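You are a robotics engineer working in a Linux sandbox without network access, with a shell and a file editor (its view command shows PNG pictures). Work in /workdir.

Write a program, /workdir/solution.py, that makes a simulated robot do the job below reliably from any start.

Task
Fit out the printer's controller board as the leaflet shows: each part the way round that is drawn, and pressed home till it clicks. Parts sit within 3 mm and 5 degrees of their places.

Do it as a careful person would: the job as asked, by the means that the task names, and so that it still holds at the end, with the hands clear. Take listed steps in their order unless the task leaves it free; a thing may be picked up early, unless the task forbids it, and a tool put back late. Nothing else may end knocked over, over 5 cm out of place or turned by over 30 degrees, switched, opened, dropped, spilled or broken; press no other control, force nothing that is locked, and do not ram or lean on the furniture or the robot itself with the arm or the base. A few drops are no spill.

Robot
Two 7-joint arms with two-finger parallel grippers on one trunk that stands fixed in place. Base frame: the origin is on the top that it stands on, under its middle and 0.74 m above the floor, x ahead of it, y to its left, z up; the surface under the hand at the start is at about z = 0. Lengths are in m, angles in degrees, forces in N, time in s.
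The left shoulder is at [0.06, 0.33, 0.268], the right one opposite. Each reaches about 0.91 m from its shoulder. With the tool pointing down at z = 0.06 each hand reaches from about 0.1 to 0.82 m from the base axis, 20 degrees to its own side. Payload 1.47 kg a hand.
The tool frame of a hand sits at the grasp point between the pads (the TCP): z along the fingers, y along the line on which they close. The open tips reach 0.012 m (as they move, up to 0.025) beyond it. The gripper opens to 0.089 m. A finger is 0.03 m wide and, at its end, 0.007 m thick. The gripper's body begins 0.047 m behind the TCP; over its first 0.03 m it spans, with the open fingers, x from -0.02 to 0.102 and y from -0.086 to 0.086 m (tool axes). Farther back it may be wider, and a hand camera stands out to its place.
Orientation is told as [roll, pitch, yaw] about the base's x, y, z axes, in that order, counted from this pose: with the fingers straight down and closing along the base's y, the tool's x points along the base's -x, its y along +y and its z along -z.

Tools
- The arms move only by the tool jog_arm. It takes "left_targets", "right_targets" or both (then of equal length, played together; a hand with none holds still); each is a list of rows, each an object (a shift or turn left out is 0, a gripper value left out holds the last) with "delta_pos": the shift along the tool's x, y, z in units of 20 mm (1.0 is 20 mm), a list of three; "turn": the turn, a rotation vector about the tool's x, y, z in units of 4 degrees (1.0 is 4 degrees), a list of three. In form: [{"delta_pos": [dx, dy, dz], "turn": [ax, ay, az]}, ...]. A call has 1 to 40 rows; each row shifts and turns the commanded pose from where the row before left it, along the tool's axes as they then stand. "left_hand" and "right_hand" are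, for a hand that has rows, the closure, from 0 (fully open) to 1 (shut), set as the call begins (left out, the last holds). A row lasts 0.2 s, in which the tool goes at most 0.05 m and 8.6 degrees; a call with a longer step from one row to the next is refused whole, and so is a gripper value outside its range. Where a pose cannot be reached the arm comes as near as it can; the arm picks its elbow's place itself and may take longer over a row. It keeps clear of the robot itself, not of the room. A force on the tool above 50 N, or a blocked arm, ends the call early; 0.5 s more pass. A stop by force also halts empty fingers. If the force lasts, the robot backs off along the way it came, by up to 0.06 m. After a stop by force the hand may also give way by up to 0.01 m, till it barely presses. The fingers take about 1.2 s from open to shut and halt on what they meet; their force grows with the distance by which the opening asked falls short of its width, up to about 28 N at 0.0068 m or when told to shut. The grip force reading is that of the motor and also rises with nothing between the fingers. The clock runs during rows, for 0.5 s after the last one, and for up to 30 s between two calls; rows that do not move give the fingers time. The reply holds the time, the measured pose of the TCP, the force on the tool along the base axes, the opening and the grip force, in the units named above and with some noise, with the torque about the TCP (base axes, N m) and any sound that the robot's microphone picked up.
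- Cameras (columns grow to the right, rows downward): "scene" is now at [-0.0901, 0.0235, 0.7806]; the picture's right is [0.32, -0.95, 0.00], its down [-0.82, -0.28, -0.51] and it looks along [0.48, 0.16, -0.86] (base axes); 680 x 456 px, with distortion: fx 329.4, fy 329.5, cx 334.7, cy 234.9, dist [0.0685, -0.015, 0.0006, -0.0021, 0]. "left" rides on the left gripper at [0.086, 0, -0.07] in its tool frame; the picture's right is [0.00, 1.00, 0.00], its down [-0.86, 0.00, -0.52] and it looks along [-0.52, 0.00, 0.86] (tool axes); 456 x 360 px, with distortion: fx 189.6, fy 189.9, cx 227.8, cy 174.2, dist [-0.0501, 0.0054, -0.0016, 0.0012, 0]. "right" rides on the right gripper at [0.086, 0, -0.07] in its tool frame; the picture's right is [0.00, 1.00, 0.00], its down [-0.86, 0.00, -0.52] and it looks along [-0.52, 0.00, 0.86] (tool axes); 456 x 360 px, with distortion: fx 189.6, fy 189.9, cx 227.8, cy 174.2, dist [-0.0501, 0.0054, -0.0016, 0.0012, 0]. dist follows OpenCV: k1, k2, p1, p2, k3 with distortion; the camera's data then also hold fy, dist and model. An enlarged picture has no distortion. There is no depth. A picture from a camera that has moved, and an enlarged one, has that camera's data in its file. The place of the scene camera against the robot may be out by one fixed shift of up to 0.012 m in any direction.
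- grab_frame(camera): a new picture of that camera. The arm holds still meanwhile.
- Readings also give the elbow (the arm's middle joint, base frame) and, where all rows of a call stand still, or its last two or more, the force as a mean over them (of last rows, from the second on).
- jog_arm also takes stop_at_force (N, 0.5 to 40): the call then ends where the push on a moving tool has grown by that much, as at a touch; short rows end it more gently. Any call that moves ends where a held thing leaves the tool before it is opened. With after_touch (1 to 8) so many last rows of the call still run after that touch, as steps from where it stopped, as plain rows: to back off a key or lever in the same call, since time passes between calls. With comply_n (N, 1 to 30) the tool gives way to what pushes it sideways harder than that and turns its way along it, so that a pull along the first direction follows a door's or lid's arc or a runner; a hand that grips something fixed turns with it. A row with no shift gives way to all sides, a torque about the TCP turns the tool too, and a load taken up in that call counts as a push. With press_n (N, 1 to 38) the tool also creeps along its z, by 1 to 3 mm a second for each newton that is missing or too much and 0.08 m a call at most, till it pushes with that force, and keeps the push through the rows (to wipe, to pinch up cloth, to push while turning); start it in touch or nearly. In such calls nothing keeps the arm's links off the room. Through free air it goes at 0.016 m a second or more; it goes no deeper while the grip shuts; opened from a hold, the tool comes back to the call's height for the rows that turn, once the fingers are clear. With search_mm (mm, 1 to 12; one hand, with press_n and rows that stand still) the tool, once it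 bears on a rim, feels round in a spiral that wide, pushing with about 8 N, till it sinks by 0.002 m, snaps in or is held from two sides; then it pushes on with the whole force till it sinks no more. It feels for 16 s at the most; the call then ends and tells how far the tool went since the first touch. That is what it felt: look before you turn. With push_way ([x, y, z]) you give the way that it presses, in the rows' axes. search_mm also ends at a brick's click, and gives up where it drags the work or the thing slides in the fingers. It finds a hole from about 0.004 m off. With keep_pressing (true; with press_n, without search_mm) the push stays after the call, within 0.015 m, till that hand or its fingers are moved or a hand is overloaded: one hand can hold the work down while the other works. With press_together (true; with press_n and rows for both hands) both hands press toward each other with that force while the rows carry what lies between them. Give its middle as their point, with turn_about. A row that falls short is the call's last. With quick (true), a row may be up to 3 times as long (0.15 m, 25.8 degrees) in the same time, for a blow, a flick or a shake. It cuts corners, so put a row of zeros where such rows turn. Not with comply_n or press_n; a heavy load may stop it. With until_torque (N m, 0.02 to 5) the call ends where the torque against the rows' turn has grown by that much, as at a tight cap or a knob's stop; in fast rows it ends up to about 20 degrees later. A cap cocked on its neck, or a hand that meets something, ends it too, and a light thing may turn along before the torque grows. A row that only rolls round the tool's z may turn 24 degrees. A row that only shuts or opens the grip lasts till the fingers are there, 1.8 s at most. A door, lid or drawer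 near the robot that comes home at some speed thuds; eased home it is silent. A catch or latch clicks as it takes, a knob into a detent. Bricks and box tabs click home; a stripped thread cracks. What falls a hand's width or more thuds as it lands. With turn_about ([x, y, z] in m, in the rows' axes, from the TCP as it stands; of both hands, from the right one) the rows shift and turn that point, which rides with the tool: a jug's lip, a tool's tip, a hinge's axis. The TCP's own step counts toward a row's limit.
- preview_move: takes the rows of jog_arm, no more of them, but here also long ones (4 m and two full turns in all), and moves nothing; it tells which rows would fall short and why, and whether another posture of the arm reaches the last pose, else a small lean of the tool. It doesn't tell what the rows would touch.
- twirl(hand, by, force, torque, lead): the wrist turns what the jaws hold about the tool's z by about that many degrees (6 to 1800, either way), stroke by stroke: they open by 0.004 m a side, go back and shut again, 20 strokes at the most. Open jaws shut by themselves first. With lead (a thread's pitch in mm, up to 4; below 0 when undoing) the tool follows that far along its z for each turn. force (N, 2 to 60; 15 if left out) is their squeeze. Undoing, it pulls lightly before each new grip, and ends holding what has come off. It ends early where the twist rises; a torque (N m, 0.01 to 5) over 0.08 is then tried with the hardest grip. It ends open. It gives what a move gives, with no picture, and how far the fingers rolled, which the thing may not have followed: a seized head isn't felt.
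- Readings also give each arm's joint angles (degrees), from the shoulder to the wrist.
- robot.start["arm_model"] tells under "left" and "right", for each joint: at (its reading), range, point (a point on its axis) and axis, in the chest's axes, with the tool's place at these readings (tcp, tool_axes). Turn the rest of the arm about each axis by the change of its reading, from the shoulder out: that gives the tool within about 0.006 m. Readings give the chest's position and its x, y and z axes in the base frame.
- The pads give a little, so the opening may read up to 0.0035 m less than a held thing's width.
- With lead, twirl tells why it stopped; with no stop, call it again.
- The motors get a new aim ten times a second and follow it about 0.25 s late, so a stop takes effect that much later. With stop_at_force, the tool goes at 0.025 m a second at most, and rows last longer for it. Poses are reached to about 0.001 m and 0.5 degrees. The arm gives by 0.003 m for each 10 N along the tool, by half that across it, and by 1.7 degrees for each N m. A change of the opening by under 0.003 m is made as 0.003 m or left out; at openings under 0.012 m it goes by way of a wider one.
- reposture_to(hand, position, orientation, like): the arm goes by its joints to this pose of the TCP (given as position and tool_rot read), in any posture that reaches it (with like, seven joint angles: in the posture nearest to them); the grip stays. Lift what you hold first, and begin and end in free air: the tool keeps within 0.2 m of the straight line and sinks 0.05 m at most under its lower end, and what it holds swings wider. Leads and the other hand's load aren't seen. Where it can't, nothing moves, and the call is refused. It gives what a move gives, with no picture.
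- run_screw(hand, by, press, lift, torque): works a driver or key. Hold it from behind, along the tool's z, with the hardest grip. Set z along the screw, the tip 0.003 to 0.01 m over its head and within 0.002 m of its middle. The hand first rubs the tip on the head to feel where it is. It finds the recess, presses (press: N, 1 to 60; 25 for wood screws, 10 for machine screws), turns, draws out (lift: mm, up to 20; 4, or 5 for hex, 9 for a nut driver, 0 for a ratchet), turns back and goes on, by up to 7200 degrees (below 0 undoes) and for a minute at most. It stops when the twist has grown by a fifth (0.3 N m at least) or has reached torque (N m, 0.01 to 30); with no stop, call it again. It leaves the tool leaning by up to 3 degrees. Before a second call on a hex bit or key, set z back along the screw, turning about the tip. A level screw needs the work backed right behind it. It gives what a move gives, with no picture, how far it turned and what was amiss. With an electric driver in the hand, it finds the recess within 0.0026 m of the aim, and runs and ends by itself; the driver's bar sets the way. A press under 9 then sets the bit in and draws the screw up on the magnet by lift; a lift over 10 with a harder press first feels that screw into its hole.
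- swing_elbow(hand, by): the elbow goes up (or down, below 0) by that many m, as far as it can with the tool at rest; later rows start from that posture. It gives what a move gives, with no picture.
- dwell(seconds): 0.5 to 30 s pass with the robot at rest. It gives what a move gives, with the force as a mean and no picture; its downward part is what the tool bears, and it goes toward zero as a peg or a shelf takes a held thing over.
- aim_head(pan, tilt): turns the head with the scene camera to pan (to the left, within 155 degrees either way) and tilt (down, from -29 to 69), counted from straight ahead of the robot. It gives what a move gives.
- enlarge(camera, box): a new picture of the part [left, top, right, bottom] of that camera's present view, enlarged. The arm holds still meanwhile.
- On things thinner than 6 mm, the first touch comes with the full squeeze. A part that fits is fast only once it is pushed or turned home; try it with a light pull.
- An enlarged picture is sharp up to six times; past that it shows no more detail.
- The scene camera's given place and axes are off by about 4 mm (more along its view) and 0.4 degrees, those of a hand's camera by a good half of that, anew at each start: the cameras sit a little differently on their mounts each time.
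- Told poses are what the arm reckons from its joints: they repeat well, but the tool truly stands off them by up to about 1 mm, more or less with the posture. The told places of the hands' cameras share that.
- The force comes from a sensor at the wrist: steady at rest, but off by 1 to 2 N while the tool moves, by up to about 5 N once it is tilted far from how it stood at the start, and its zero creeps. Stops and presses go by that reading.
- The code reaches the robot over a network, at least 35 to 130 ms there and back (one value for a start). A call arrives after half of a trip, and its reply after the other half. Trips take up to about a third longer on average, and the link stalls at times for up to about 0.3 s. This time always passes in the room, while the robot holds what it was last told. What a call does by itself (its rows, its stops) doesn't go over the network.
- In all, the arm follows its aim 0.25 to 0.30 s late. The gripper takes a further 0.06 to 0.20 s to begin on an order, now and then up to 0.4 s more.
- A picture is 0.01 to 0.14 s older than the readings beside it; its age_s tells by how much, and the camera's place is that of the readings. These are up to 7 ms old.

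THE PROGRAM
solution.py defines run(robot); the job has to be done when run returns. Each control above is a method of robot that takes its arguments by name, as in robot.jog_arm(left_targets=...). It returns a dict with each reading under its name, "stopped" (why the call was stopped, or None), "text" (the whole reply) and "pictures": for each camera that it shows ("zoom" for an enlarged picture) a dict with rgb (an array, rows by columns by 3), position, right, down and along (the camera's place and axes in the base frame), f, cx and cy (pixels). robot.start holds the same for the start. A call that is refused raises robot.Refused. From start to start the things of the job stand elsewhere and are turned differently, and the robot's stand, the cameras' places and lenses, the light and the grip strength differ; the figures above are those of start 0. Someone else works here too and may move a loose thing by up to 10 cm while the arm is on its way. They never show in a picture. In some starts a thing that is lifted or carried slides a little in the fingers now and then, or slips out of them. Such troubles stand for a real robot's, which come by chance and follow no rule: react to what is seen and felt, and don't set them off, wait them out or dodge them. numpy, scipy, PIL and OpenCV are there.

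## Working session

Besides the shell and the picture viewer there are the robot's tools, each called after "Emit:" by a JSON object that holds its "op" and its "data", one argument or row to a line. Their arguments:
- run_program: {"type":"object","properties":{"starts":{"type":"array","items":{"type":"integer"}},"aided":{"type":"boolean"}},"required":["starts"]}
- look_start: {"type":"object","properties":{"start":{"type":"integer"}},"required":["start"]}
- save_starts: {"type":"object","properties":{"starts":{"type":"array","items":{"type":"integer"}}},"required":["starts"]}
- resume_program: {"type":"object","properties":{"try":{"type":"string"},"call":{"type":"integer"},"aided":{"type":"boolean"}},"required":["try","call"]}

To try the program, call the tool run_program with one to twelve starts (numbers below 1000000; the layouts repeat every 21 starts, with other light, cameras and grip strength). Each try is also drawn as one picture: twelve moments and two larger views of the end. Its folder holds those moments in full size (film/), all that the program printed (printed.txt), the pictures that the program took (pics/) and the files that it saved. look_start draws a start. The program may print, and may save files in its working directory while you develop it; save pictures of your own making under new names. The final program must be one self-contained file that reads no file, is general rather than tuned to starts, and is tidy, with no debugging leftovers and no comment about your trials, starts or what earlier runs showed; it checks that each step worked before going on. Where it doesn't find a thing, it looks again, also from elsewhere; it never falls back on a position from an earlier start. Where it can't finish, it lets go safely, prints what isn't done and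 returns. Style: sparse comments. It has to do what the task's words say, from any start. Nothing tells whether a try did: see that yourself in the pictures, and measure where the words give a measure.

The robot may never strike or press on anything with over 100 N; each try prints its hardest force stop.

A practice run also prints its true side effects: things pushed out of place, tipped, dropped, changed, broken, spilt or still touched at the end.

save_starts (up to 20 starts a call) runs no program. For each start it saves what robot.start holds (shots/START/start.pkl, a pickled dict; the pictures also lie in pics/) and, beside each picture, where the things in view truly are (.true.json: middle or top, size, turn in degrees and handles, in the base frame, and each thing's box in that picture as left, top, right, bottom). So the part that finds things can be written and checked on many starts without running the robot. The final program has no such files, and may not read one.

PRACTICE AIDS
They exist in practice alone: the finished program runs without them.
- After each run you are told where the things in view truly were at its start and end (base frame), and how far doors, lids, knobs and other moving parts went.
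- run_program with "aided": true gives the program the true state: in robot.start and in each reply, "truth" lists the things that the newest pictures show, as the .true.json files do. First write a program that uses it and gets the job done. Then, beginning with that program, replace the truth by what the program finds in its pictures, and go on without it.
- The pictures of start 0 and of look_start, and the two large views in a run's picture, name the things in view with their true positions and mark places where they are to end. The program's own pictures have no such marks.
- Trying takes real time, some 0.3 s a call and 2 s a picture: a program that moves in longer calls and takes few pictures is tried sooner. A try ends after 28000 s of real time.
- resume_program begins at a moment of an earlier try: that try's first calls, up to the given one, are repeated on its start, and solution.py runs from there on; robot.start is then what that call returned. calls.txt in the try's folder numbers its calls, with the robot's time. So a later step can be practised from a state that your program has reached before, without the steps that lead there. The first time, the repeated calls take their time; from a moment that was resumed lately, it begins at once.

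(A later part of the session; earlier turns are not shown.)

```bash
cd /workdir && cat src/h_find.py src/i_plan.py
```

```text
# ---------------------------------------------------------------- finding things

def missing(rig, kind):
    return kind.count - len(rig.all(kind))


def taken(rig, point, margin):
    """Whether a place on the table lies on or beside a known thing or the robot's feet."""
    if min(norm((point - foot)[:2]) for foot in (*SHOULDER.values(), np.zeros(3))) < 0.058 + margin:
        return True
    for thing in rig.things:
        for T, lo, hi in boxes_of(thing):
            local = apply(inv(T), point)
            if norm(local - np.clip(local, lo, hi)) < margin:
                return True
    return False


def spot(rig, pic, at, radius, vague=False):
    """Takes note of the missing things that the picture shows within radius of a place."""
    for kind in (LEAFLET, BOARD, BRIDGE, HOLDER):
        if missing(rig, kind) and (vague or kind is not LEAFLET):
            mark, T, _ = sweep(pic, kind, at, radius)
            note('sweep', kind.name, mark, T[:3, 3] * 1000 if T is not None else '')  #D
            if mark > 0.6:
                thing = Thing(kind, T, vague=vague)
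                rig.things.append(thing)
                pic.blockers[thing] = kind.shape, T
                if kind is HOLDER and missing(rig, CARD):
                    rig.things.append(Thing(CARD, T @ CARD_SLOT, thing, vague=True))
    finds = []
    for kind in STEPS:
        if missing(rig, kind) and not kind.large:
            places = [p for p in hints(pic, kind, at, radius)[:150] if p[0] > -0.08 and not taken(rig, p + 0.008 * Z, 0.002)]
            finds += [(*locate(pic, kind, p, 0.012, kind.usual if vague else kind.rests), kind)
                      for p in places[:50 if kind is PILLAR else missing(rig, kind) + 7]]
    for mark, T, _, kind in sorted(finds, key=lambda find: -find[0]):
        thing = Thing(kind, T, vague=vague)
        if mark > 0.3: note('find', kind.name, mark, thing.middle * 1000, missing(rig, kind), taken(rig, thing.middle, 0.003), v=2)  #D
        mark -= 0.3 * sum(lost.kind is kind and norm(lost.middle - thing.middle) < 0.015 for lost in rig.lost)
        if mark > 0.5 and missing(rig, kind) and not taken(rig, thing.middle, 0.003):
            thing.mark = mark  #D
            rig.things.append(thing)


def bare_places(rig, pic):
    """Places amid the parts where the picture shows nothing but the table."""
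    spots = grid(np.arange(0.1, 0.62, 0.015), np.arange(-0.4, 0.4, 0.015), [0])
    patch = disc_of_shifts(0.025, 0.005)
    spots = spots[pic.shows(spots) & pic.framed(spots, 60)]
    u, v = np.moveaxis(pic.project(spots[:, None] + patch), -1, 0).astype(int)
    tones = np.log(pic.rgb[v.clip(0, pic.size[1] - 1), u.clip(0, pic.size[0] - 1)] + 5.0)
    tone, even = np.median(tones, 1), np.ptp(tones, axis=1).max(1) < 0.3
    amid = np.min([norm(spots - thing.middle) for thing in rig.things if thing.kind is not LEAFLET], 0)
    table = np.median(tone[even & (amid < 0.1)], 0)
    return spots[even & (amid < 0.2) & (np.ptp(tone - table, axis=1) < 0.12) & (np.abs(tone - table).max(1) < 0.45)]


def work_places(rig):
    """Places on the table where a part might lie."""
    spots = grid(np.arange(0, 0.95, 0.04), np.arange(-0.9, 0.9, 0.04), [0])
    near = np.min([norm(spots - p * (1, 1, 0)) for p in rig.area], 0) < 0.18
    return np.array([p for p in spots[near] if not taken(rig, p + 0.005 * Z, 0.015)])


def survey(rig, pan=10, tilt=56):
    """Looks the table over with the head's camera."""
    for arm in rig.arms:
        arm.park()
    rig.call('aim_head', pan=pan, tilt=tilt)
    pic = rig.overview('scene')
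    keep('overview', pic)  #D
    spot(rig, pic, np.array([0.4, 0.05, 0]), 0.65, vague=True)
    if rig.all(BOARD):
        rig.extent = rig.area
        rig.bare, places = bare_places(rig, pic), work_places(rig)
        rig.unseen = places[~np.all([pic.shows(places + 0.015 * way, 10) for way in (X, Y, -X, -Y)], 0)]
    return pic


def vantage(rig, point, distance, yaws=np.arange(0, 360, 30)):
    """Brings a hand to where its camera faces the point from that distance; returns the arm, or None if neither can."""
    options = []
    for arm in rig.arms:
        space, outward = arm.space(), unit(np.cross(point - SHOULDER[arm.hand], Z))
        for lean, yaw in itertools.product((0, 25), yaws):
            R = Rotation.from_rotvec(lean * outward, degrees=True).as_matrix() @ rot(2, yaw) @ DOWN
            T = pose(R, point - R @ apply(arm.mount, distance * Z))
            steep = -(T @ arm.mount)[2, 2]
            qs = space.stance([T], arm.q, OPEN) if steep > 0.6 and space.hand_room(T, OPEN) > 0.03 else None
            if qs is not None:
                options.append((effort(arm, qs[0]) - 3 * steep + rig.jitter(), arm, qs[0]))
    if not options:
        return None
    _, arm, q = min(options, key=lambda option: option[0])
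    arm.travel(q)
    arm.grip(OPEN)
    return arm


def search(rig, kind):
    """Looks for a missing thing with the hands' cameras: first where the view was blocked or it was lost, then all over."""
    count = missing(rig, kind)
    for _ in range(14):
        if not len(rig.unseen):
            survey(rig, *rig.rng.uniform((-10, 48), (30, 64)))
            rig.unseen = work_places(rig)
        if missing(rig, kind) < count:
            return
        at = rig.unseen[(norm(rig.unseen[:, None] - rig.unseen) < 0.15).sum(1).argmax()]
        rig.unseen = rig.unseen[norm(rig.unseen - at) > 0.07]
        note('search', kind.name, at * 1000, len(rig.unseen))  #D
        arm = vantage(rig, at, 0.33)
        if arm:
            pic = rig.overview(arm.hand)
            keep('search', pic)  #D
            spot(rig, pic, at, 0.3)
            rig.unseen = rig.unseen[~pic.shows(rig.unseen, 20) | (norm(rig.unseen - at) > 0.25)]
    if missing(rig, kind) == count:
        raise Trouble(f'no {kind.name} is to be seen')


# ---------------------------------------------------------------- planning

PAD, PLATE = 0.0145, 0.016
Grip = collections.namedtuple('Grip', 'held width cost')
Reach = collections.namedtuple('Reach', 'arm grip opening q')


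def backed(T, by):
    return T @ pose(p=-by * Z)


def lowest(T, width):
    hand = place(T, hand_balls(width))
    return (hand[:, 2] - hand[:, 3]).min()


def effort(arm, q):
    return strain(arm.hand, q) + norm(q - arm.q) / 250


def clasp(shape, R, tip, cost):
    """The grip with the tool's axes R and the middle of its tips near a point, both in the thing's frame; None if poor."""
    pts = (np.vstack([shape.edges[:, :3], shape.faces[:, :3]]) - tip) @ R
    pts = pts[(np.abs(pts[:, 0]) < PAD) & (np.abs(pts[:, 1]) < 0.04) & (pts[:, 2] < -0.6 * MM)]
    if len(pts) < 8:
        return None
    lo, hi = pts[:, 1].min(), pts[:, 1].max()
    sides = [pts[np.abs(pts[:, 1] - end) < 0.8 * MM][:, ::2] for end in (lo, hi)]
    patch = (np.min([side.max(0) for side in sides], 0) - np.max([side.min(0) for side in sides], 0)) / MM
    if hi - lo > 0.06 or patch.min() < 0.8 or patch.max() < 3:
        return None
    tool = pose(R, tip + R @ (0, (lo + hi) / 2, -tip_reach(hi - lo)))
    return Grip(inv(tool), hi - lo, cost + 2 - np.prod(np.minimum(patch, 12)) ** 0.5 / 6)


def best_first(grips):
    return sorted(filter(None, grips), key=lambda grip: grip.cost)


@functools.lru_cache
def top_grips(kind):
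    """Grips from above, with which a part can be fitted."""
    grips = []
    for top, yaw, aside in itertools.product(kind.tops, range(0, 360, 30 if kind is PILLAR else 90), (0, 0.007, -0.007)):
        R = rot(2, yaw) @ DOWN
        if not (kind is CARD and yaw % 180 or kind is BRIDGE and aside):
            grips.append(clasp(kind.shape, R, top * Z + aside * R[:, 0], abs(aside) * 120))
    return best_first(grips)


def table_grips(thing, low=False):
    """Grips for a thing as it lies; the low ones leave its top free for the other hand."""
    T, kind, grips = thing.T, thing.kind, []
    level = T[:3, np.argmin(np.abs(T[2, :3]))]
    height = apply(T, corners(kind.shape.lo, kind.shape.hi))[:, 2]
    floor = max(height.min(), 0) + np.clip(0.25 * np.ptp(height) - 0.001, 0.0003, 0.0025)
    yaws = np.degrees(np.arctan2(level[1], level[0])) + np.arange(0, 360, 30 if kind is PILLAR and upright(T) else 90)
    for yaw, tilt in itertools.product(yaws, (0,) if low else (0, 15, -15, 30, -30, 45, -45)):
        R = rot(2, yaw) @ DOWN @ rot(1, tilt)
        own = T[:3, :3].T @ R
        if kind is CARD and upright(T) and abs(own[1, 1]) < 0.5 or low and abs(own[2, 0]) < 0.9:
            continue
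        for aside in (0,) if low else np.arange(-18, 19, 6) * MM:
            tip = thing.middle + aside * rot(2, yaw)[:, 0]
            if low:
                tip += T[:3, 2] * (kind.waist - PLATE - kind.shape.middle[2])
            tip[2] = max(floor + PLATE * abs(R[2, 0]), height.max() - 0.02)
            grips.append(clasp(kind.shape, own, apply(inv(T), tip), abs(tilt) / 15 + abs(aside) * 40))
        for knob in () if low else kind.knobs:
            grips.append(clasp(kind.shape, own, knob + PLATE * abs(R[2, 0]) * Z, abs(tilt) / 15 + 2))
    return best_first(grips)


def upright(T):
    return T[2, 2] > 0.9


@functools.lru_cache
def stands(kind):
    """The ways in which a part can be laid down, each with whether it can then be taken up for good."""
    rests = [rest @ alike for rest in kind.rests for alike in kind.alike]
    return [(rest, upright(rest) or bool(table_grips(Thing(kind, rest), low=True))) for rest in rests]


def layings(kind, grip, onward=True):
    """The ways (rest, pose when let go) to lay a part down from this grip. It may be let go a little askew or high."""
    ways = []
    for rest in (rest for rest, handy in stands(kind) if handy or not onward):
        down = (rest @ inv(grip.held))[:3, 2]
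        lean, mid = np.degrees(np.arccos(np.clip(-down[2], -1, 1))), apply(rest, kind.shape.middle)
        askew = Rotation.from_rotvec(unit(np.cross(Z, down)) * np.clip(lean - 40, 0, 20), degrees=True).as_matrix()
        freed = pose(askew, mid) @ shifted(rest, -mid)
        drop = max(-lowest(freed @ inv(grip.held), grip.width + 0.008), 0)
        if lean < 62 and drop < 0.007:
            ways.append((lean + drop / MM, rest, shifted(freed, drop * Z)))
    return [way[1:] for way in sorted(ways, key=lambda way: way[0])]


def approach(space, T, width, rise, table=True, way=None):
    """Poses from T back along the tool's axis, or another way, if the hand is clear at all of them."""
    path = shifted(T, np.linspace(0, rise, 5)[:, None] * (-T[:3, 2] if way is None else way))
    room = space.hand_room(path, width, table)
    return path[::2] if room[0] > 0 and room[1:].min() > 0.001 and room[-1] > 0.008 else None


def reach(arm, thing, grip, T=None):
    """How the arm comes at a thing on the table (or at T, where it will lie) for this grip; None if it can't."""
    space, tool = arm.space(thing), (thing.T if T is None else T) @ inv(grip.held)
    if norm(tool[:3, 3] - SHOULDER[arm.hand]) > 0.98:
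        return None
    for play in (0.012, 0.007, 0.004):
        path = approach(space, tool, grip.width + play + 0.002, 0.105, table=False)
        if path is not None:
            qs = space.stance(path, arm.q, grip.width)
            return None if qs is None else Reach(arm, grip._replace(cost=grip.cost + 1 - 80 * play), grip.width + play, qs[-1])
    return None


def seatings(arm, kind, seat, grip):
    """Yields the ways (pose of the part, posture over it) in which the arm can bring a part home in this grip."""
    space = arm.space()
    for T in arm.rig.board.T @ seat @ kind.alike:
        tool = T @ inv(grip.held)
        path = approach(space, tool, grip.width + 0.003, kind.travel + 0.07, way=Z) if tool[2, 2] < -0.96 else None
        qs = None if path is None else space.stance(path, arm.q, grip.width)
        if qs is not None:
            yield T, qs[-1]


def open_spots(rig, spots, cost, *ignored):
    """The best few of these places on the table, by their cost and the room around them, with that room."""
    things = [thing for thing in rig.things if thing not in ignored and thing.base not in rig.arms]
    room = Space('left', things, np.vstack([column_balls(hand) for hand in HANDS]), rig.area).room
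    room = np.min([room(np.c_[spots + z * Z, np.zeros(len(spots))][:, None], False) for z in (0.01, 0.1)], 0)
    chosen = []
    for i in np.argsort(cost - np.minimum(room, 0.085) + rig.rng.normal(0, 0.002 + 0.005 * rig.troubles, len(cost))):
        if len(chosen) < 12 and all(norm(spots[i] - p) > 0.05 for p, _ in chosen):
            chosen.append((spots[i], room[i]))
    return chosen


def meeting(giver, thing, grip, takes):
    """Yields where the other arm can take the part over, in one of the given grips: (giver's posture, Reach)."""
    taker, shape = giver.other, thing.shape
    giving = place(inv(grip.held), np.vstack([hand_balls(grip.width), hand_balls(grip.width + 0.008)]))
    takes = [take for take in takes if min(apart(place(backed(inv(take.held), by), hand_balls(take.width + 0.008)), giving)
                                           for by in (0, 0.02, 0.05)) > 0.3 * MM]
    if not takes:
        return
    spaces = giver.space(thing), taker.space(thing)
    body, inward = hand_balls(0.03)[:len(BODY)], -np.sign(SHOULDER[giver.hand][1])
    spots = grid(np.arange(0.3, 0.6, 0.03), np.arange(-0.15, 0.16, 0.03), [0])
    for spot, room in open_spots(giver.rig, spots, 0.3 * norm(spots - 0.42 * X), thing)[:5]:
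        for ahead, roll in itertools.product((-0.2, -0.7, 0.3), (0, 20, -20)):
            aims = unit(np.array([[ahead, inward, -1], [ahead, -inward, -1]])) @ rot(0, roll)
            R = Rotation.align_vectors([*aims, Z], [grip.held[2, :3], -Z, grip.held[0, :3]], (1, 1, 0.01))[0].as_matrix()
            T = pose(R, spot + (0.13 if room > 0.04 else 0.18) * Z - R @ shape.middle)
            path = approach(spaces[0], T @ inv(grip.held), grip.width + 0.008, 0.09)
            qs = None if path is None or spaces[0].hand_room(path[0], 0.04) < 0.025 else spaces[0].stance(path, giver.q, grip.width)
            if qs is None:
                continue
            space = taker.space(thing)
            space.balls = np.vstack([space.balls, arm_balls(giver.hand, qs[0]) + (0, 0, 0, 0.01), place(path[0], body)])
            for take in takes[:4]:
                way = approach(space, T @ inv(take.held), take.width + 0.008, 0.07)
                ts = None if way is None or spaces[1].hand_room(way[0], 0.04) < 0.025 else space.stance(way, taker.q, take.width)
                if ts is not None:
                    yield qs[0], Reach(taker, take, take.width + 0.008, ts[-1])


class Plan:
    """The choices for bringing a part of one kind to one seat."""

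    def __init__(self, rig, kind, seat):
        self.rig, self.kind, self.seat = rig, kind, seat
        self.takes = functools.lru_cache(self.takes)

    def takes(self, arm):
        """The grips in which this arm can fit the part; their cost includes its strain in doing so."""
        grips = []
        for grip in top_grips(self.kind):
            strains = [strain(arm.hand, q) for _, q in itertools.islice(seatings(arm, self.kind, self.seat, grip), 2)]
            grips.append(strains and grip._replace(cost=grip.cost + 0.6 * min(strains)))
        return best_first(grips)

    def last_pick(self, thing, T):
        """The best pick of the thing at T from which it gets to the seat without being put down again."""
        if upright(T):
            options = [(arm, grip) for arm in self.rig.arms for grip in self.takes(arm)]
        else:
            options = [(arm, grip._replace(cost=grip.cost + self.takes(arm.other)[0].cost))
                       for grip in table_grips(Thing(self.kind, T), low=True) for arm in self.rig.arms if self.takes(arm.other)]
        for way in self.ranked(thing, options, T):
            if upright(T) or any(meeting(way.arm, thing, way.grip, self.takes(way.arm.other))):
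                return way
        return None

    def ranked(self, thing, options, T, most=8):
        options = sorted(options, key=lambda option: option[1].cost)
        ways = itertools.islice(filter(None, (reach(arm, thing, grip, T) for arm, grip in options)), most)
        return sorted(ways, key=lambda way: way.grip.cost + 0.6 * effort(way.arm, way.q) + self.rig.jitter())

    def lay_by(self, arm, thing, grip, onward=True):
        """Where to lay the thing, held in this grip, so that it can go on to the seat: (pose, Reach); or None."""
        spots = self.rig.bare
        far = np.array([norm((spots - SHOULDER[hand])[:, :2]) for hand in HANDS])
        cost = 0.15 * norm(spots - 0.36 * X) + 0.5 * np.maximum(far.max(0) - 0.58, 0.28 - far.min(0)).clip(0)
        spots = [spot for spot, room in open_spots(self.rig, spots, cost, thing) if room > 0.02 + thing.shape.radius]
        for (rest, freed), spot in itertools.product(layings(self.kind, grip, onward)[:2], spots):
            for turn in flat(spot[0], spot[1], self.rig.rng.permutation(np.arange(0, 360, 45))):
                way = reach(arm, thing, grip, turn @ freed)
                if way and (not onward or self.last_pick(thing, turn @ rest)):
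                    return turn @ freed, way
        return None

    def pick(self, things):
        """Which of the things to take up, and how: for good if that can be done, else to lay it somewhere handier."""
        for thing in things:
            way = self.last_pick(thing, thing.T)
            if way:
                return thing, way
        for onward, thing in itertools.product((True, False), things):
            options = [(arm, grip) for grip in table_grips(thing) if layings(self.kind, grip, onward) for arm in self.rig.arms]
            for way in self.ranked(thing, options, thing.T):
                if self.lay_by(way.arm, thing, way.grip, onward):
                    return thing, way
        raise Trouble(f'there is no way to take up a {self.kind.name}')
```

```bash
cd /workdir && cat src/j_look.py src/k_skills.py
```

```text
# ---------------------------------------------------------------- close looks

def settled(thing):
    """The pose of a thing that lies on the table, put flat and at the table's height."""
    rest = thing.kind.rest_like(thing.T)
    M = thing.T[:3, :3] @ rest[:3, :3].T
    T = flat(*thing.middle[:2], np.degrees(np.arctan2(M[1, 0] - M[0, 1], M[0, 0] + M[1, 1]))) @ rest
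    return T if gap(T, thing.T) < 0.008 and angle(T, thing.T) < 8 and not thing.base else thing.T


def follow_up(rig, pic, thing, radius):
    """Finds a thing again near where it was; returns whether it is there."""
    kind, before, view = thing.kind, thing.middle, pic.of(thing)
    enough, spread = 1.15 if kind is BOARD else 0.55, doubt((3, 3, 1), (0.3, 0.3, 5))
    finds = [refine(view, thing.shape, shake_in(pic, thing, 5), spread)]

    def poor(level):
        return max(mark / max(seen, 0.5) for mark, _, seen in finds) < level

    rest, at = kind.rest_like(thing.T), before * (1, 1, 0)
    if thing.vague or poor(1.25 * enough if kind.large else 1.2):
        rests = [rest] + [other for other in kind.usual if angle(other @ kind.alike, rest).min() > 1]
        finds.append(locate(view, kind, at, radius, rests, 3 if kind.large else 4))
        if kind is BOARD:
            finds += [refine(view, kind.shape, finds[1][1] @ pose(p=pitch * X), spread) for pitch in (-0.028, 0.028)]
    if poor(1.2) and not thing.vague and not kind.large:
        finds.append(locate(view, kind, at, radius, kind.rests))
    mark, T, seen = max(finds, key=lambda find: find[0])
    note('again', kind.name, [round(float(f[0]), 2) for f in finds], seen, diff(thing.T, T), v=2)  #D
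    if mark < enough * max(seen, 0.5):
        keep('gone ' + kind.name, pic, T0=thing.T)  #D
        return False
    thing.T = min(T @ kind.alike, key=lambda T: angle(T, thing.T))
    if thing.vague and norm(thing.middle - before) < 0.03:
        skew = rig.skew
        rig.skews.append(skew + (thing.middle - before) * (1, 1, 0))
        for other in rig.things:
            if other.vague and not other.base and other is not thing:
                other.T = shifted(other.T, rig.skew - skew)
    thing.vague = False
    pic.blockers.update({other: (other.shape, other.T) for other in rig.things if other in pic.blockers})
    return True


def look_around(arm, thing):
    """Brings the places of a thing on the table and of its neighbours up to date; returns the picture."""
    rig, thing = arm.rig, thing.base or thing
    pic = arm.look(thing.middle, max(0.08, thing.shape.radius + 0.04))
    if not follow_up(rig, pic, thing, 0.03):
        raise rig.lose(thing, 'is not where it was')
    for other in rig.things:
        near = norm(other.middle - thing.middle) < 0.05 + other.shape.radius + thing.shape.radius
        if near and other.vague and not other.base and other.kind is not LEAFLET and rate(pic.of(other), other.shape, other.T)[1] > 0.4:
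            follow_up(rig, pic, other, 0.02)
    return pic


def shake_in(pic, thing, by):
    """Shifts a thing across the view, by up to so many mm, to where it best matches the picture."""
    view = pic.of(thing).window(thing.middle, thing.shape.radius + by * MM, 0.4 * thing.shape.step)
    return slide(view, thing.shape, thing.T, disc_of_shifts(by * MM, 0.7 * MM) @ pic.T[:3, :3].T)[1]


def sharpen(pics, thing, spread, slack=1.2):
    """Fits a thing's pose closely to the pictures; returns the share of its edges that were found in the last."""
    views = [(pic.of(thing).window(thing.middle, thing.shape.radius + 0.006, 0.14 * MM), thing.kind.detail) for pic in pics]
    prior = settled(thing) if spread[2].any() else thing.T
    T = fit(views, thing.T, spread, slack * MM, prior)[0]
    T, found = fit(views, T, spread, 0.5 * MM, prior)
    note('fit', thing.kind.name, found, diff(pose(p=thing.middle), pose(T[:3, :3] @ thing.T[:3, :3].T, apply(T, thing.shape.middle))), v=2)  #D
    show('fit ' + thing.kind.name, [(pics[-1].of(thing), thing.shape, T)], pics[-1].ground(pics[-1].size / 2.0, thing.middle[2]) if thing.kind.large else None, min(thing.shape.radius * 1.3, pics[-1].size[1] / 2 * pics[-1].pixel(thing.middle)))  #D
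    thing.T = T
    return found


def check_load(arm, pic=None):
    """Measures how the load sits in the fingers; returns whether it has slid or turned in them."""
    thing, R, before = arm.load, arm.T[:3, :3], arm.load.T
    shape = thing.kind.detail
    pic = pic or arm.look(thing.middle, shape.radius + 0.008)
    keep('held ' + thing.kind.name, pic, tool=arm.T, held=thing.own, q=arm.q)  #D
    view = pic.of(thing).window(thing.middle, shape.radius + 0.012, 0.22 * shape.step)
    view.blank(thing.middle[2])

    def judge(guess, spread):
        T, found = fit([(view, shape)], fit([(view, shape)], guess, spread, 0.8 * shape.step)[0], spread, 0.4 * MM, guess)
        return rate(view, shape, T)[0] + found - 0.011 * angle(T, before), T

    pivot, shifts = arm.T @ pose(p=0.016 * Z), np.arange(-6, 9, 0.5)[:, None] * MM * R[:, 2]
    slides = [slide(view, shape, T, shifts) for T in pivot @ pose(rot(1, np.arange(-40, 41, 4.0))) @ inv(pivot) @ before]
    guesses = []
    for _, T in sorted(slides, key=lambda t: 0.01 * angle(t[1], before) - t[0]):
        if len(guesses) < 4 and all(angle(T, other) > 6 for other in guesses):
            guesses.append(T)
    slid = max((judge(T, doubt((1.5, 0.4, 2), (1, 4, 1), R)) for T in guesses), key=lambda t: t[0])
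    stayed = judge(before, doubt((0.6, 0.4, 0.6), (1, 1.5, 1), R))
    note('held', thing.kind.name, 'stayed', stayed[0], 1.0, 'slid', slid[0], diff(arm.T @ pose(p=apply(thing.own, shape.middle)), pose(slid[1][:3, :3] @ thing.own[:3, :3].T, apply(slid[1], shape.middle))), v=2)  #D
    if slid[0] > stayed[0] + 0.15:
        thing.T = slid[1]
    sharpen([pic], thing, doubt((0.6, 0.4, 0.5), (1.5, 3, 1.5), R))
    return gap(thing.T, before) > 1.5 * MM or angle(thing.T, before) > 4


def read_card(rig, card):
    """Looks at one face of the card in its holder, to tell on which side the label is."""
    arm = vantage(rig, card.middle, 0.2, heading(card.T) + np.array([90, 65, 115, -90, -65, -115]))
    if not arm:
        raise Trouble('the card can not be looked at')
    look_around(arm, card)
    pic = arm.look(card.middle, 0.035)
    keep('card', pic, T0=card.T)  #D
    view = pic.window(card.middle, 0.03, 0.4 * MM)
    sides = [refine(view, card.shape, slide(view, card.shape, T, disc_of_shifts(0.005, MM))[1], doubt((2, 1, 0.5), (3, 1, 1), T[:3, :3]))
             for T in spun(card.base.T @ CARD_SLOT, card.shape, (0, 180))]
    mark, card.T, _ = max(sides, key=lambda side: side[0])
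    note('card', [round(s[0], 2) for s in sides], diff(card.base.T @ CARD_SLOT, card.T))  #D
    show('card', [(pic, card.shape, card.T)])  #D
    if mark < 0.3:
        raise rig.lose(card, 'is not in its holder')
    card.vague = False


def find_board(arm, near):
    """Brings the board's pose up to date from over the given point; returns the picture."""
    rig, board = arm.rig, arm.rig.board
    for reach, radius in ((0.11, 0.025), (0.4, 0.13)):
        pic = arm.look(near, reach)
        keep('board', pic, T0=board.T)  #D
        if follow_up(rig, pic, board, radius):
            sharpen([pic], board, doubt((3, 3, 0.7), (0.15, 0.15, 2)))
            return pic
    mark, T, _ = sweep(rig.overview('scene').of(board, *rig.on_board()), BOARD, board.middle * (1, 1, 0), 0.3)
    if mark > 0.5:
        board.T, board.vague = T, True
    raise Trouble('the board is not where it was')


# ---------------------------------------------------------------- handling

def depth(thing, grip):
    """How far a thing reaches in between the fingers."""
    inmost = apply(grip.held, corners(thing.shape.lo, thing.shape.hi))[:, 2].min()
    return min(tip_reach(grip.width) - inmost, 0.03)


def shut(arm, thing, grip):
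    """Closes the fingers on a thing and makes sure that they have it."""
    arm.grip(0)
    note('shut', arm.hand, thing.kind.name, arm.width * 1000, 'for', grip.width * 1000, 'F', arm.reading('grip_force'), arm.force, diff(thing.T @ inv(grip.held), arm.T))  #D
    if not -min(0.004, grip.width / 2) < arm.width - grip.width < 0.002:
        raise Trouble(f'the fingers did not close on the {thing.kind.name}')
    thing.rebase(arm)
    thing.own[1, 3] += (apply(grip.held, thing.shape.middle) - apply(thing.own, thing.shape.middle))[1]
    arm.holds_at, thing.misses = arm.width, 0


def pick(way, thing, first):
    """Takes a thing from the table; the hand is over it, and first is a picture from there."""
    arm, grip = way.arm, way.grip
    over = backed(thing.T @ inv(grip.held), 0.105)
    if gap(arm.T, over) > 0.008:
        arm.go(over, tolerance=4, still=0)
    arm.go(backed(thing.T @ inv(grip.held), depth(thing, grip) + 0.008), width=way.opening)
    pic = arm.look(thing.middle, thing.shape.radius + 0.008)
    keep('pick ' + thing.kind.name, pic, tool=arm.T, T0=thing.T, first=bare(first))  #D
    if sharpen([first, pic], thing, doubt((3, 3, 0.6), (0.7, 0.7, 5))) < 0.4:
        raise arm.rig.lose(thing, 'does not look right') if thing.misses > 1 else Trouble(f'the {thing.kind.name} has moved')
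    target = thing.T @ inv(grip.held)
    spare = lowest(target, grip.width)
    if arm.feel(backed(target, 0.002 * (spare < 0.0015)), 0.004, 5):
        raise Trouble('the fingers met something')
    if spare < 0.0015 and arm.feel(shifted(target, -0.003 * Z), 0.0008, 3):
        table = lowest(arm.T, arm.width)
        note('touch', diff(target, arm.T), spare * 1000, table * 1000, arm.force, v=2)  #D
        if table > 0.0025:
            raise Trouble('the fingers met something')
        target, thing.T = shifted(target, table * Z), shifted(thing.T, table * Z)
    if spare < 0.0015 or gap(arm.T, target) > 1.3 * MM:
        arm.go(target)
    shut(arm, thing, grip)
    arm.toward(shifted(arm.T, 0.1 * Z), step=0.02)
    check_load(arm)


def fetch(rig, plan):
    """Has a close look at a loose part, and takes it up if the plan for it still holds."""
    kind = plan.kind
    if missing(rig, kind):
        search(rig, kind)
    loose = [thing for thing in rig.all(kind) if thing.base is not rig.board]
    loose = [thing for thing in loose if gap(thing.T, rig.board.T @ plan.seat) < kind.travel + 0.005] or loose
    if kind is CARD and loose[0].base and loose[0].vague:
        read_card(rig, loose[0])
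    thing, way = plan.pick(sorted(loose, key=lambda thing: (thing.misses, thing.vague, norm(thing.middle - rig.board.middle))))
    note('way', kind.name, thing.middle * 1000, way.arm.hand, 'open', way.opening * 1000, way.grip.width * 1000, 'tilt', np.degrees(np.arccos(-(thing.T @ inv(way.grip.held))[2, 2].clip(-1, 1))))  #D
    arm, believed = way.arm, thing.T
    arm.travel(way.q)
    first = look_around(arm, thing)
    path = np.array([backed(thing.T @ inv(way.grip.held), by) for by in (0.105, 0.05, 0)])
    way = reach(arm, thing, way.grip)
    if way and gap(arm.T, path[0]) < 0.04 and angle(arm.T, path[0]) < 20 and arm.space(thing).along(arm.q, path, way.opening) is not None:
        thing.misses += 1
        pick(way, thing, first)
    elif gap(believed, thing.T) < 0.002 and angle(believed, thing.T) < 3:
        arm.barred.append(arm.q)
        raise Trouble(f'the {kind.name} can not be taken up from here')


def hand_over(giver, q, way):
    """Passes the part to the other hand, which takes it by its top."""
    thing, taker, grip = giver.load, way.arm, way.grip
    giver.travel(q)
    if check_load(giver):
        return
    taker.travel(way.q)
    thing.misses += 1
    first = taker.look(thing.middle, thing.shape.radius + 0.012)
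    keep('meet ' + thing.kind.name, first, tool=taker.T, T0=thing.T)  #D
    seen = Thing(thing.kind, shake_in(first, thing, 6))
    spread = doubt((1.5, 1.5, 1.5), (1.5, 1.5, 1.5))
    sharpen([first.of(thing)], seen, spread)
    taker.go(backed(seen.T @ inv(grip.held), depth(seen, grip) + 0.007), width=way.opening)
    pic = taker.look(seen.middle, seen.shape.radius + 0.008)
    keep('take ' + thing.kind.name, pic, tool=taker.T, T0=seen.T)  #D
    if sharpen([first.of(thing), pic.of(thing)], seen, spread) < 0.3:
        raise Trouble(f'the {thing.kind.name} is not where the other hand should have it')
    note('meet', diff(thing.T, seen.T), v=2)  #D
    target = seen.T @ inv(grip.held)
    if taker.feel(target, 0.003, 4):
        raise Trouble('the hands met')
    if gap(taker.T, target) > 1.3 * MM:
        taker.go(target)
    thing.T = seen.T
    shut(taker, thing, grip)
    giver.grip(giver.width + 0.008)
    giver.back_off(0.09)
    check_load(taker)


def put_down(arm, plan, onward=True):
    """Lays the load on a free place on the table."""
    thing, kind = arm.load, arm.load.kind
    found = onward and plan.lay_by(arm, thing, arm.hold) or plan.lay_by(arm, thing, arm.hold, False)
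    if not found:
        raise Trouble(f'there is no place to lay the {kind.name} down')
    there, way = found
    note('lay', kind.name, there[:3, 3] * 1000, 'up', there[2, :3], 'tool', (there @ inv(thing.own))[2, 2])  #D
    tool = there @ inv(thing.own)
    arm.travel(way.q)
    check_load(arm)
    low = min(lowest(tool, arm.width), apply(tool @ thing.own, thing.shape.edges[:, :3])[:, 2].min())
    arm.go(shifted(tool, (0.008 - low) * Z), tolerance=3)
    arm.feel(shifted(tool, (-0.006 - low) * Z), 0.001, 3)
    thing.rebase(None)
    thing.misses = 0
    arm.grip(way.opening)
    arm.back_off(0.1)


# ---------------------------------------------------------------- fitting

def push(arm, forces, zero, sink, rocking=None):
    """Pushes straight down, harder step by step, till a click is heard or the tool has sunk so far; returns how far it sank.

    rocking is a frame about which the tool tips to and fro at each step, which frees a part that is wedged.
    """
    clicks, start = arm.rig.clicks, arm.T[2, 3]
    for force, rock in itertools.product(forces, range(1 + (rocking is not None))):
        stopped = arm.rock(rocking, 2) if rock else arm.bear(force, zero)
        note('rock' if rock else 'push', force, arm.force - zero, (arm.T[2, 3] - start) * 1000, arm.rig.clicks - clicks, v=2)  #D
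        if stopped or arm.rig.clicks > clicks or start - arm.T[2, 3] > sink:
            break
    return start - arm.T[2, 3]


def lower(arm, by, zero):
    """Lowers the load by so much at most, giving way to the side, till it bears firmly or clicks."""
    clicks, floor = arm.rig.clicks, arm.T[2, 3] - by
    for _ in range(6):
        touched = arm.feel(shifted(arm.aim, (floor - arm.aim[2, 3]) * Z), 0.0008, 7)
        note('lower', touched, (arm.T[2, 3] - floor) * 1000, arm.force - zero, v=2)  #D
        if not touched or arm.rig.clicks > clicks or push(arm, (9, 12), zero, 0.0015) < 0.0009 or arm.rig.clicks > clicks:
            return


def press_home(arm, thing):
    """Presses on a part that stands in its seat with the shut fingers; returns whether it clicked or is felt to be home."""
    kind, clicks = thing.kind, arm.rig.clicks
    top = 0.0075 if kind is BRIDGE else kind.shape.hi[2]
    turns = thing.T @ pose(rot(2, np.arange(0, 360, 90)) @ DOWN, (top + tip_reach(0)) * Z)
    home = turns[angle(turns, arm.T).argmin()]
    for attempt in range(3):
        arm.go(backed(home, kind.travel + 0.003))
        arm.grip(0)
        zero = arm.force
        touched = arm.feel(backed(home, -0.002), 0.0008, 3)
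        proud = arm.T[2, 3] - home[2, 3]
        note('proud', kind.name, proud * 1000, touched, diff(home, arm.T))  #D
        if not touched or proud > kind.travel - 0.0005:
            return False
        if attempt:
            proud -= push(arm, (12, 20, 28, 36), zero, proud + 0.0015, shifted(thing.T, (top + proud) * Z))
        if arm.rig.clicks == clicks:
            proud -= push(arm, (15, 23, 30, 36, 41, 45, 48, 51)[3 * bool(attempt):], zero, proud + 0.0025)
        note('pressed', kind.name, proud * 1000, arm.rig.clicks - clicks)  #D
        arm.relax()
        if arm.rig.clicks > clicks:
            return True
    return abs(proud) < 0.0012


class Fitting:
    """The fitting of the part that an arm holds into the seat at T."""

    def __init__(self, arm, T):
        self.arm, self.thing, self.kind, self.board = arm, arm.load, arm.load.kind, arm.rig.board
        self.seat = inv(self.board.T) @ T
        self.clicks, self.zero = arm.rig.clicks, None

    @property
    def rim(self):
        return self.board.T @ shifted(self.seat, self.kind.travel * Z)

    @property
    def height(self):
        """How far the part's foot is above the rim."""
        return (self.thing.T - self.rim)[2, 3]

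    @property
    def clicked(self):
        return self.arm.rig.clicks > self.clicks

    def over(self, height, aside=np.zeros(3)):
        """The pose of the tool that holds the part so high over the rim, and so far aside in the board's axes."""
        return shifted(self.rim, self.board.T[:3, :3] @ (aside + height * Z)) @ inv(self.thing.own)

    def close_up(self):
        pic = self.arm.look(apply(self.rim, 0.01 * Z), self.kind.shape.radius + 0.018)
        keep('seat ' + self.kind.name, pic, T0=self.board.T, tool=self.arm.T, held=self.thing.own, seat=self.seat)  #D
        return pic

    def fit_board(self, pics, spread):
        pics[-1].blockers[self.thing] = self.thing.shape, self.thing.T
        if sharpen(pics, self.board, spread) < 0.35 and not self.kind.large:
            raise Trouble('the board is not where it was')

    def land(self, wide):
        """Sets the foot on the rim, beside the seat: that gives the depth, which one camera can't tell closely.

        Returns False if the part has moved in the fingers.
        """
        arm, thing, beside = self.arm, self.thing, self.kind.beside
        arm.go(self.over(0.009, beside), still=2)
        self.zero, close = arm.force, self.close_up()
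        if check_load(arm, close):
            return False
        self.fit_board([wide, close], doubt((1, 1, 0.7), (0.15, 0.15, 0.5)))
        arm.go(self.over(0.007, beside))
        if not arm.feel(self.over(-0.004, beside), 0.0006, 2.5) or self.height > 0.0055:
            raise Trouble(f'the {self.kind.name} does not land on the rim of its seat')
        note('rim', self.kind.name, arm.hand, self.height * 1000)  #D
        thing.T = shifted(thing.T, -self.height * Z)
        return True

    def enter(self, nudge):
        """Lines the part up with its seat and pushes it in as far as the fingers' hold allows; returns whether it stands."""
        arm, thing, kind = self.arm, self.thing, self.kind
        close = self.close_up()
        sharpen([close], thing, doubt((1, 0.5, 0.05), (1, 2, 1), arm.T[:3, :3]))
        self.fit_board([close], doubt((1, 1, 0), (0, 0, 0.15)))
        aside = nudge * unit((inv(self.board.T) @ arm.T)[:3, 0] * (1, 1, 0))
        arm.jog([shifted(arm.aim, (0.002 - self.height) * Z), self.over(0.002, aside)])
        note('aim', diff(self.over(0.002, aside), arm.T), v=2)  #D
        lower(arm, kind.travel + 0.004, self.zero)
        note('lowered', kind.name, self.height * 1000, 'of', kind.travel * 1000, diff(self.over(self.height), arm.T), arm.force - self.zero, arm.rig.clicks - self.clicks)  #D
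        for _ in range(3):
            if not self.clicked and kind is not PILLAR and self.height < -0.6 * MM:
                if self.height > -3 * MM:
                    push(arm, (15, 18, 21, 24), self.zero, self.height + 3.3 * MM, self.rim)
                else:
                    push(arm, (17,), self.zero, 1)
            arm.relax()
            if self.clicked:
                return True
            check_load(arm)
            note('in', kind.name, self.height * 1000, diff(self.board.T @ self.seat, thing.T))  #D
            if not -2.5 * MM < self.height < -0.6 * MM:
                break
        enough = 3 * MM - kind.travel if kind is PILLAR else -1.7 * MM
        return -3 * MM - kind.travel < self.height < enough and thing.T[2, 2] > (0.9995 if kind.large else 0.99)

    def let_go(self):
        """Leaves the part in its seat, and presses it home unless it has clicked or needs no pressing."""
        arm, thing = self.arm, self.thing
        inmost, standing = depth(thing, arm.hold), thing.T
        thing.base, thing.own = self.board, self.seat
        try:
            arm.grip(arm.width + 0.005)
            if not self.clicked and self.kind is not PILLAR:
                arm.back_off(inmost + 0.005)
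                if not press_home(arm, thing):
                    raise Trouble(f'the {self.kind.name} does not click home')
        except Trouble:
            thing.base, thing.own = None, standing
            raise
        finally:
            arm.back_off(0.08)


def peek(arm):
    """Shifts a wide load across the board, so that the hand's camera sees past it."""
    for by in (0.07, -0.12):
        path = shifted(arm.T, np.linspace(0, by, 4)[:, None] * arm.rig.board.T[:3, 1])
        space = arm.space(other=arm.other.q)
        if space.room(place(path, arm.balls())).min() > 0.01 and space.along(arm.q, path, arm.width) is not None:
            return arm.toward(path[-1])


def insert(arm, T, q):
    """Sets the load into its seat, which is at T, and presses it home."""
    fitting, thing, kind = Fitting(arm, T), arm.load, arm.load.kind
    arm.travel(q)
    above, slid = arm.T, check_load(arm)
    if kind.large:
        peek(arm)
    wide = find_board(arm, arm.rig.board.middle if kind.large else T[:3, 3])
    if slid or gap(above, fitting.over(0.07)) > 0.025 or angle(above, fitting.over(0)) > 10:
        return
    if kind.large:
        arm.toward(above, still=0)
    thing.misses += 1
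    if not fitting.land(wide):
        return arm.back_off(0.062)
    if not any(fitting.enter(nudge * MM) for nudge in (0, 0.9, -0.9)):
        arm.toward(shifted(arm.T, (0.005 - min(fitting.height, 0)) * Z), step=0.004)
        raise Trouble(f'the {kind.name} does not go in')
    fitting.let_go()
    show('fitted', [(arm.look(thing.middle, kind.shape.radius + 0.01).of(thing), thing.shape, thing.T)])  #D
    note('FITTED', kind.name, [(t['name'], t['centre'], t['yaw'], t['tilt']) for t in _D['truth'] if norm(np.array(t['centre']) - thing.middle) < 0.012], thing.middle * 1000, heading(thing.T))  #D
```

```bash
cd /workdir && cat src/l_main.py src/b_kin.py; cat t43.py t44.py
```

```text
# ---------------------------------------------------------------- the job

def get_ready(rig):
    """Lifts the hands, calibrates their cameras and finds the things."""
    rows = {f'{arm.hand}_targets': [{'delta_pos': [0, 0, (arm.T[2, 3] - 0.4) / 0.08]}] * 4 for arm in rig.arms}
    rig.call('jog_arm', **rows)
    for arm in rig.arms:
        arm.aim = arm.T
        arm.calibrate()
    for view in ((10, 56), (30, 50), (-15, 50)):
        if missing(rig, BOARD) or missing(rig, LEAFLET):
            survey(rig, *view)
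    if missing(rig, BOARD):
        raise Trouble('the board is not to be seen')


def withdraw(rig):
    """Takes the hands out of close quarters after something went wrong."""
    for arm in sorted(rig.arms, key=lambda arm: bool(arm.load)):
        try:
            if not arm.load and arm.width > MM and arm.reading('grip_force') > 5:
                arm.grip(arm.width + 0.008)
            hand, mate = (place(one.T, one.balls()) for one in (arm, arm.other))
            room = min(apart(hand, mate), arm.space().room(hand) - 0.02)
            if room < 0.02 or room < 0.08 and arm.space().hand_room(backed(arm.T, 0.08), arm.width) > room + 0.02:
                arm.back_off(0.08)
        except Trouble as trouble:
            note('while withdrawing', trouble)  #D
            continue


def advance(rig, plan):
    """Takes the next step toward having a part on the plan's seat."""
    arm = next((arm for arm in rig.arms if arm.load), None)
    if not arm:
        return fetch(rig, plan)
    if arm.load.misses < 3:
        ways = list(seatings(arm, plan.kind, plan.seat, arm.hold))
        if ways:
            return insert(arm, *min(ways, key=lambda way: effort(arm, way[1]) + rig.jitter()))
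        ways = list(itertools.islice(meeting(arm, arm.load, arm.hold, plan.takes(arm.other)), 10))
        if ways:
            return hand_over(arm, *min(ways, key=lambda way: effort(arm, way[0]) + effort(arm.other, way[1].q) + 2 * way[1].grip.cost))
    return put_down(arm, plan)


def fitted(rig, kind):
    return sum(thing.kind is kind for thing in rig.on_board())


def fill(rig, kind, seat):
    """Gets one more part of this kind home, on that seat."""
    count = fitted(rig, kind)
    rig.count_troubles(0)
    note('==', kind.name, count, 'real', int(time.time() - _D['t0']))  #D
    for _ in range(30):
        try:
            advance(rig, Plan(rig, kind, seat))
        except Trouble as trouble:
            note('TROUBLE', trouble)  #D
            rig.count_troubles(rig.troubles + 1)
            withdraw(rig)
            if rig.troubles > 11:
                raise trouble
        if fitted(rig, kind) > count:
            return
    raise Trouble(f'no {kind.name} could be fitted')


def finish(rig):
    """Lays down whatever is still held, and takes the hands away."""
    for arm in sorted(rig.arms, key=lambda arm: not arm.load):
        for _ in range(3):
            try:
                if arm.load:
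                    put_down(arm, Plan(rig, arm.load.kind, None), onward=False)
                arm.park()
                break
            except Trouble:
                withdraw(rig)


def run(robot):
    rig = Rig(robot)
    try:
        get_ready(rig)
        for kind in STEPS:
            for seat in kind.seats:
                fill(rig, kind, seat)
    except Trouble as trouble:
        print(f'Stopped: {trouble}.')
    finish(rig)
    left = [f'{kind.count - fitted(rig, kind)} {kind.name}' for kind in STEPS if fitted(rig, kind) < kind.count]
    print(f'Not fitted: {", ".join(left)}.' if left else 'All parts are fitted.')
# ---------------------------------------------------------------- arm kinematics

HANDS = ('left', 'right')
SHOULDER = {'left': np.array([0.06, 0.33, 0.268]), 'right': np.array([0.06, -0.33, 0.268])}
SIGN = {'left': np.array([-1, 1, -1, 1, -1, 1, -1]), 'right': np.ones(7)}
LOW = np.array([-175, -116, -175, -3, -175, -95, -175.0])
HIGH = np.array([175, 118, 175, 181, 175, 178, 175.0])
UPPER, FORE, WRIST = np.array([[0.0525, 0, 0.293], [-0.0775, 0, 0.3425], [-0.076, 0, 0.097]])
TOOL, OPEN = 0.1498, 0.0887
DOWN = np.diag([-1.0, 1.0, -1.0])


def frames(hand, q):
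    """Axes and origins of the seven links and of the tool, for one or many postures."""
    q = np.asarray(q, float) * SIGN[hand]
    R, p = np.eye(3), np.broadcast_to(SHOULDER[hand], q.shape[:-1] + (3,))
    out = []
    for i, step in enumerate((None, None, None, UPPER, FORE, None, WRIST)):
        if step is not None:
            p = p + R @ step
        R = R @ rot(1 if i % 2 else 2, q[..., i])
        out.append(pose(R, p))
    return out + [pose(R @ rot(2, 180), p + R[..., 2] * TOOL)]


def forward(hand, q):
    return frames(hand, q)[-1]


def jacobian(hand, F):
    """The tool's shift and turn for each joint's turn, given the frames."""
    axes = np.stack([f[..., :3, 1 if i % 2 else 2] * SIGN[hand][i] for i, f in enumerate(F[:7])], -1)
    levers = F[7][..., :3, 3:] - np.stack([f[..., :3, 3] for f in F[:7]], -1)
    return np.concatenate([np.cross(axes, levers, axis=-2), axes], -2)


def postures(hand, T, rolls=np.arange(-168, 169, 4.0), margin=6):
    """All joint solutions for the tool pose T, one family for each angle of the last joint."""
    q7 = np.repeat(rolls, 2) * SIGN[hand][6]
    R6 = T[:3, :3] @ rot(2, 180 - q7)
    d = T[:3, 3] - T[:3, 2] * TOOL - R6 @ WRIST - SHOULDER[hand]
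    a, b = norm(UPPER), norm(FORE)
    bend = (norm(d) ** 2 - a * a - b * b) / (2 * a * b)
    q4 = np.degrees(np.arccos(np.clip(bend, -1, 1)) + np.arctan2(UPPER[0], UPPER[2]) - np.arctan2(FORE[0], FORE[2]))
    E = rot(1, q4)
    v, d = unit(UPPER + E @ FORE), unit(d)
    dl = np.einsum('nji,nj->ni', R6, d)
    c = (v * E[:, :, 2]).sum(1) / np.hypot(dl[:, 0], dl[:, 2] + 1e-12)
    q6 = np.degrees(np.arctan2(-dl[:, 0], dl[:, 2]) + np.tile([1, -1], len(rolls)) * np.arccos(np.clip(c, -1, 1)))
    R5 = R6 @ rot(1, -q6)
    n, m = unit(np.cross(d, R5[:, :, 2])), unit(np.cross(v, E[:, :, 2]))
    R3 = np.stack([d, n, np.cross(d, n)], 2) @ np.stack([v, m, np.cross(v, m)], 1)
    spin = np.swapaxes(R3 @ E, 1, 2) @ R5
    q1, q3, q5 = np.degrees([np.arctan2(R3[:, 1, 2], R3[:, 0, 2]), np.arctan2(R3[:, 2, 1], -R3[:, 2, 0]),
                             np.arctan2(spin[:, 1, 0], spin[:, 0, 0])])
    q2 = np.degrees(np.arccos(np.clip(R3[:, 2, 2], -1, 1)))
    q = np.stack([q1, q2, q3, q4, q5, q6, q7], 1)[(np.abs(bend) < 0.99) & (np.abs(c) < 1)]
    q = np.concatenate([q, q * [1, -1, 1, 1, 1, 1, 1] + [180, 0, 180, 0, 0, 0, 0]]) * SIGN[hand]
    q = (q - (LOW + HIGH) / 2 + 180) % 360 - 180 + (LOW + HIGH) / 2
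    return q[((q > LOW + margin) & (q < HIGH - margin)).all(1)]


def follow(hand, q, path):
    """The postures along tool poses, by the least joint motion from q; None if it can't follow."""
    out = []
    for T in path:
        for _ in range(8):
            F = frames(hand, q)
            err = np.r_[T[:3, 3] - F[7][:3, 3], Rotation.from_matrix(T[:3, :3] @ F[7][:3, :3].T).as_rotvec()]
            if norm(err) < 3e-4:
                break
            J = jacobian(hand, F)
            q = q + np.degrees(J.T @ np.linalg.solve(J @ J.T + 1e-5 * np.eye(6), err))
        else:
            return None
        if (q < LOW + 2).any() or (q > HIGH - 2).any():
            return None
        out.append(q)
    return np.array(out)
from t42 import cases,fixboard,known
from dv import *
import sys
def suspects(pic,kind,board,at):
    half=0.15 if kind.large else 0.05
    tiles=[*disc_of_shifts(0.3-half,2*half)+at,*apply(board,grid((-0.07,0,0.07),(-0.03,0.03),[DECK]) if not kind.large else [(0,0,0.055)])]
    found=[T for p in tiles if pic.framed(p,-half/pic.pixel(p)) for T in comb(pic,kind,p,half,2)]
    found=[refine(pic,kind.shape.rough,T,doubt((3,3,.5),(10,10,10))) for T in found if not known(pic,apply(T,kind.shape.middle))]
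    found.sort(key=lambda f:-likeness(pic,kind,f[1])-0.1*f[0]*f[2])
    out=[tumble(pic,kind.shape,[f[1]])[0] for f in found[:10]]
    return sorted(((likeness(pic,kind,T),T) for T in out),key=lambda t:-t[0]),[f[1] for f in found]
if __name__=='__main__':
  ims=[]
  for f,kind,B,C in cases(sys.argv[1:]):
    pic,d=unkeep(f); c=unkeep(B[0])[1]['c'] if B else d['at']
    t=time.time(); board,bm=fixboard(pic,d['board'])
    s,raw=suspects(pic,kind,board,d['at']*(1,1,0))
    pickle.dump((board,s),open(f'tmp/sus_{f.split("/")[1][9:]}_{kind.name.split()[0]}.pkl','wb'))
    ray=unit(c-pic.eye); near=lambda T:norm(np.cross(apply(T,kind.shape.middle)-c,ray))<0.008
    hit=[i for i,(m,T) in enumerate(s) if near(T)]
    print(f.split('/')[1][9:],kind.name.split()[0],'z%.0f'%(c[2]*1000),'' if pic.shows(c[None],10)[0] else 'HID','raw',[i for i,T in enumerate(raw) if near(T)][:1],'rank',hit[:1],*['%.2f'%s[i][0] for i in hit[:1]],'|',*['%.2f'%m for i,(m,T) in enumerate(s) if i not in hit][:2],'%.0fs'%(time.time()-t),flush=True)
    if kind.large: ims.append(draw(pic,[(kind.shape,s[0][1])],None,0.13,400,f.split('/')[1][9:]+' %.2f'%s[0][0]))
  if ims: sheet(ims,'tmp/b.jpg',4)
from t42 import cases,fixboard,known
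from dv import *
import sys
def gauge(pics,kind,at):
    shape,finds=kind.shape,[]
    for pic,other in (pics,pics[::-1]):
        for T in tumble(pic,shape,comb(pic,kind,at,0.012,6)):
            mid=apply(T,shape.middle); ray=unit(mid-pic.eye)
            T=slide(other.window(mid,shape.radius+0.02,0.75*shape.step),shape,T,np.arange(-0.03,0.03,0.001)[:,None]*ray)[1]
            views=[(p.window(apply(T,shape.middle),shape.radius+0.005,0.25*shape.step),shape) for p in pics]
            for slack in (1.5,0.7): T,found=fit(views,T,doubt((3,3,3),(8,8,8)),slack*MM)
            finds.append((sum(likeness(p,kind,T) for p in pics)/2,found,T))
    return max(finds,key=lambda f:f[0])
if __name__=='__main__':
  ims=[]
  for f,kind,B,C in cases(sys.argv[2:]):
    if not (B and C): continue
    (a,d),(b,_)=unkeep(B[0]),unkeep(C[0]); c=d['c']
    t=time.time()
    tag=f'{f.split("/")[1][9:]}_{kind.name.split()[0]}'
    board=pickle.load(open(f'tmp/sus_{tag}.pkl','rb'))[0] if os.path.exists(f'tmp/sus_{tag}.pkl') else d['board']
    for p in (a,b): p.blockers={k:(s,board if s is BOARD.shape else T) for k,(s,T) in p.blockers.items()}
    m,found,T=gauge([a,b],kind,c*(1,1,0)+(DECK*Z if c[2]>DECK else 0))
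    pickle.dump((board,T,m),open(f'tmp/g_{tag}.pkl','wb'))
    tr=min(d['mine'],key=lambda t:norm(np.array(t['centre'])-c))
    print(tag,'%.2f %.2f'%(m,found),np.round((apply(T,kind.shape.middle)-c)*1000),'tilt',round(np.degrees(np.arccos(T[2,2]))),tr['tilt'],'%.0fs'%(time.time()-t),flush=True)
    ims+=[draw(p,[(kind.shape,T)],c,0.027,215,tag[:9]+' %.2f'%m) for p in (a,b)]
  sheet(ims,sys.argv[1],8)
```

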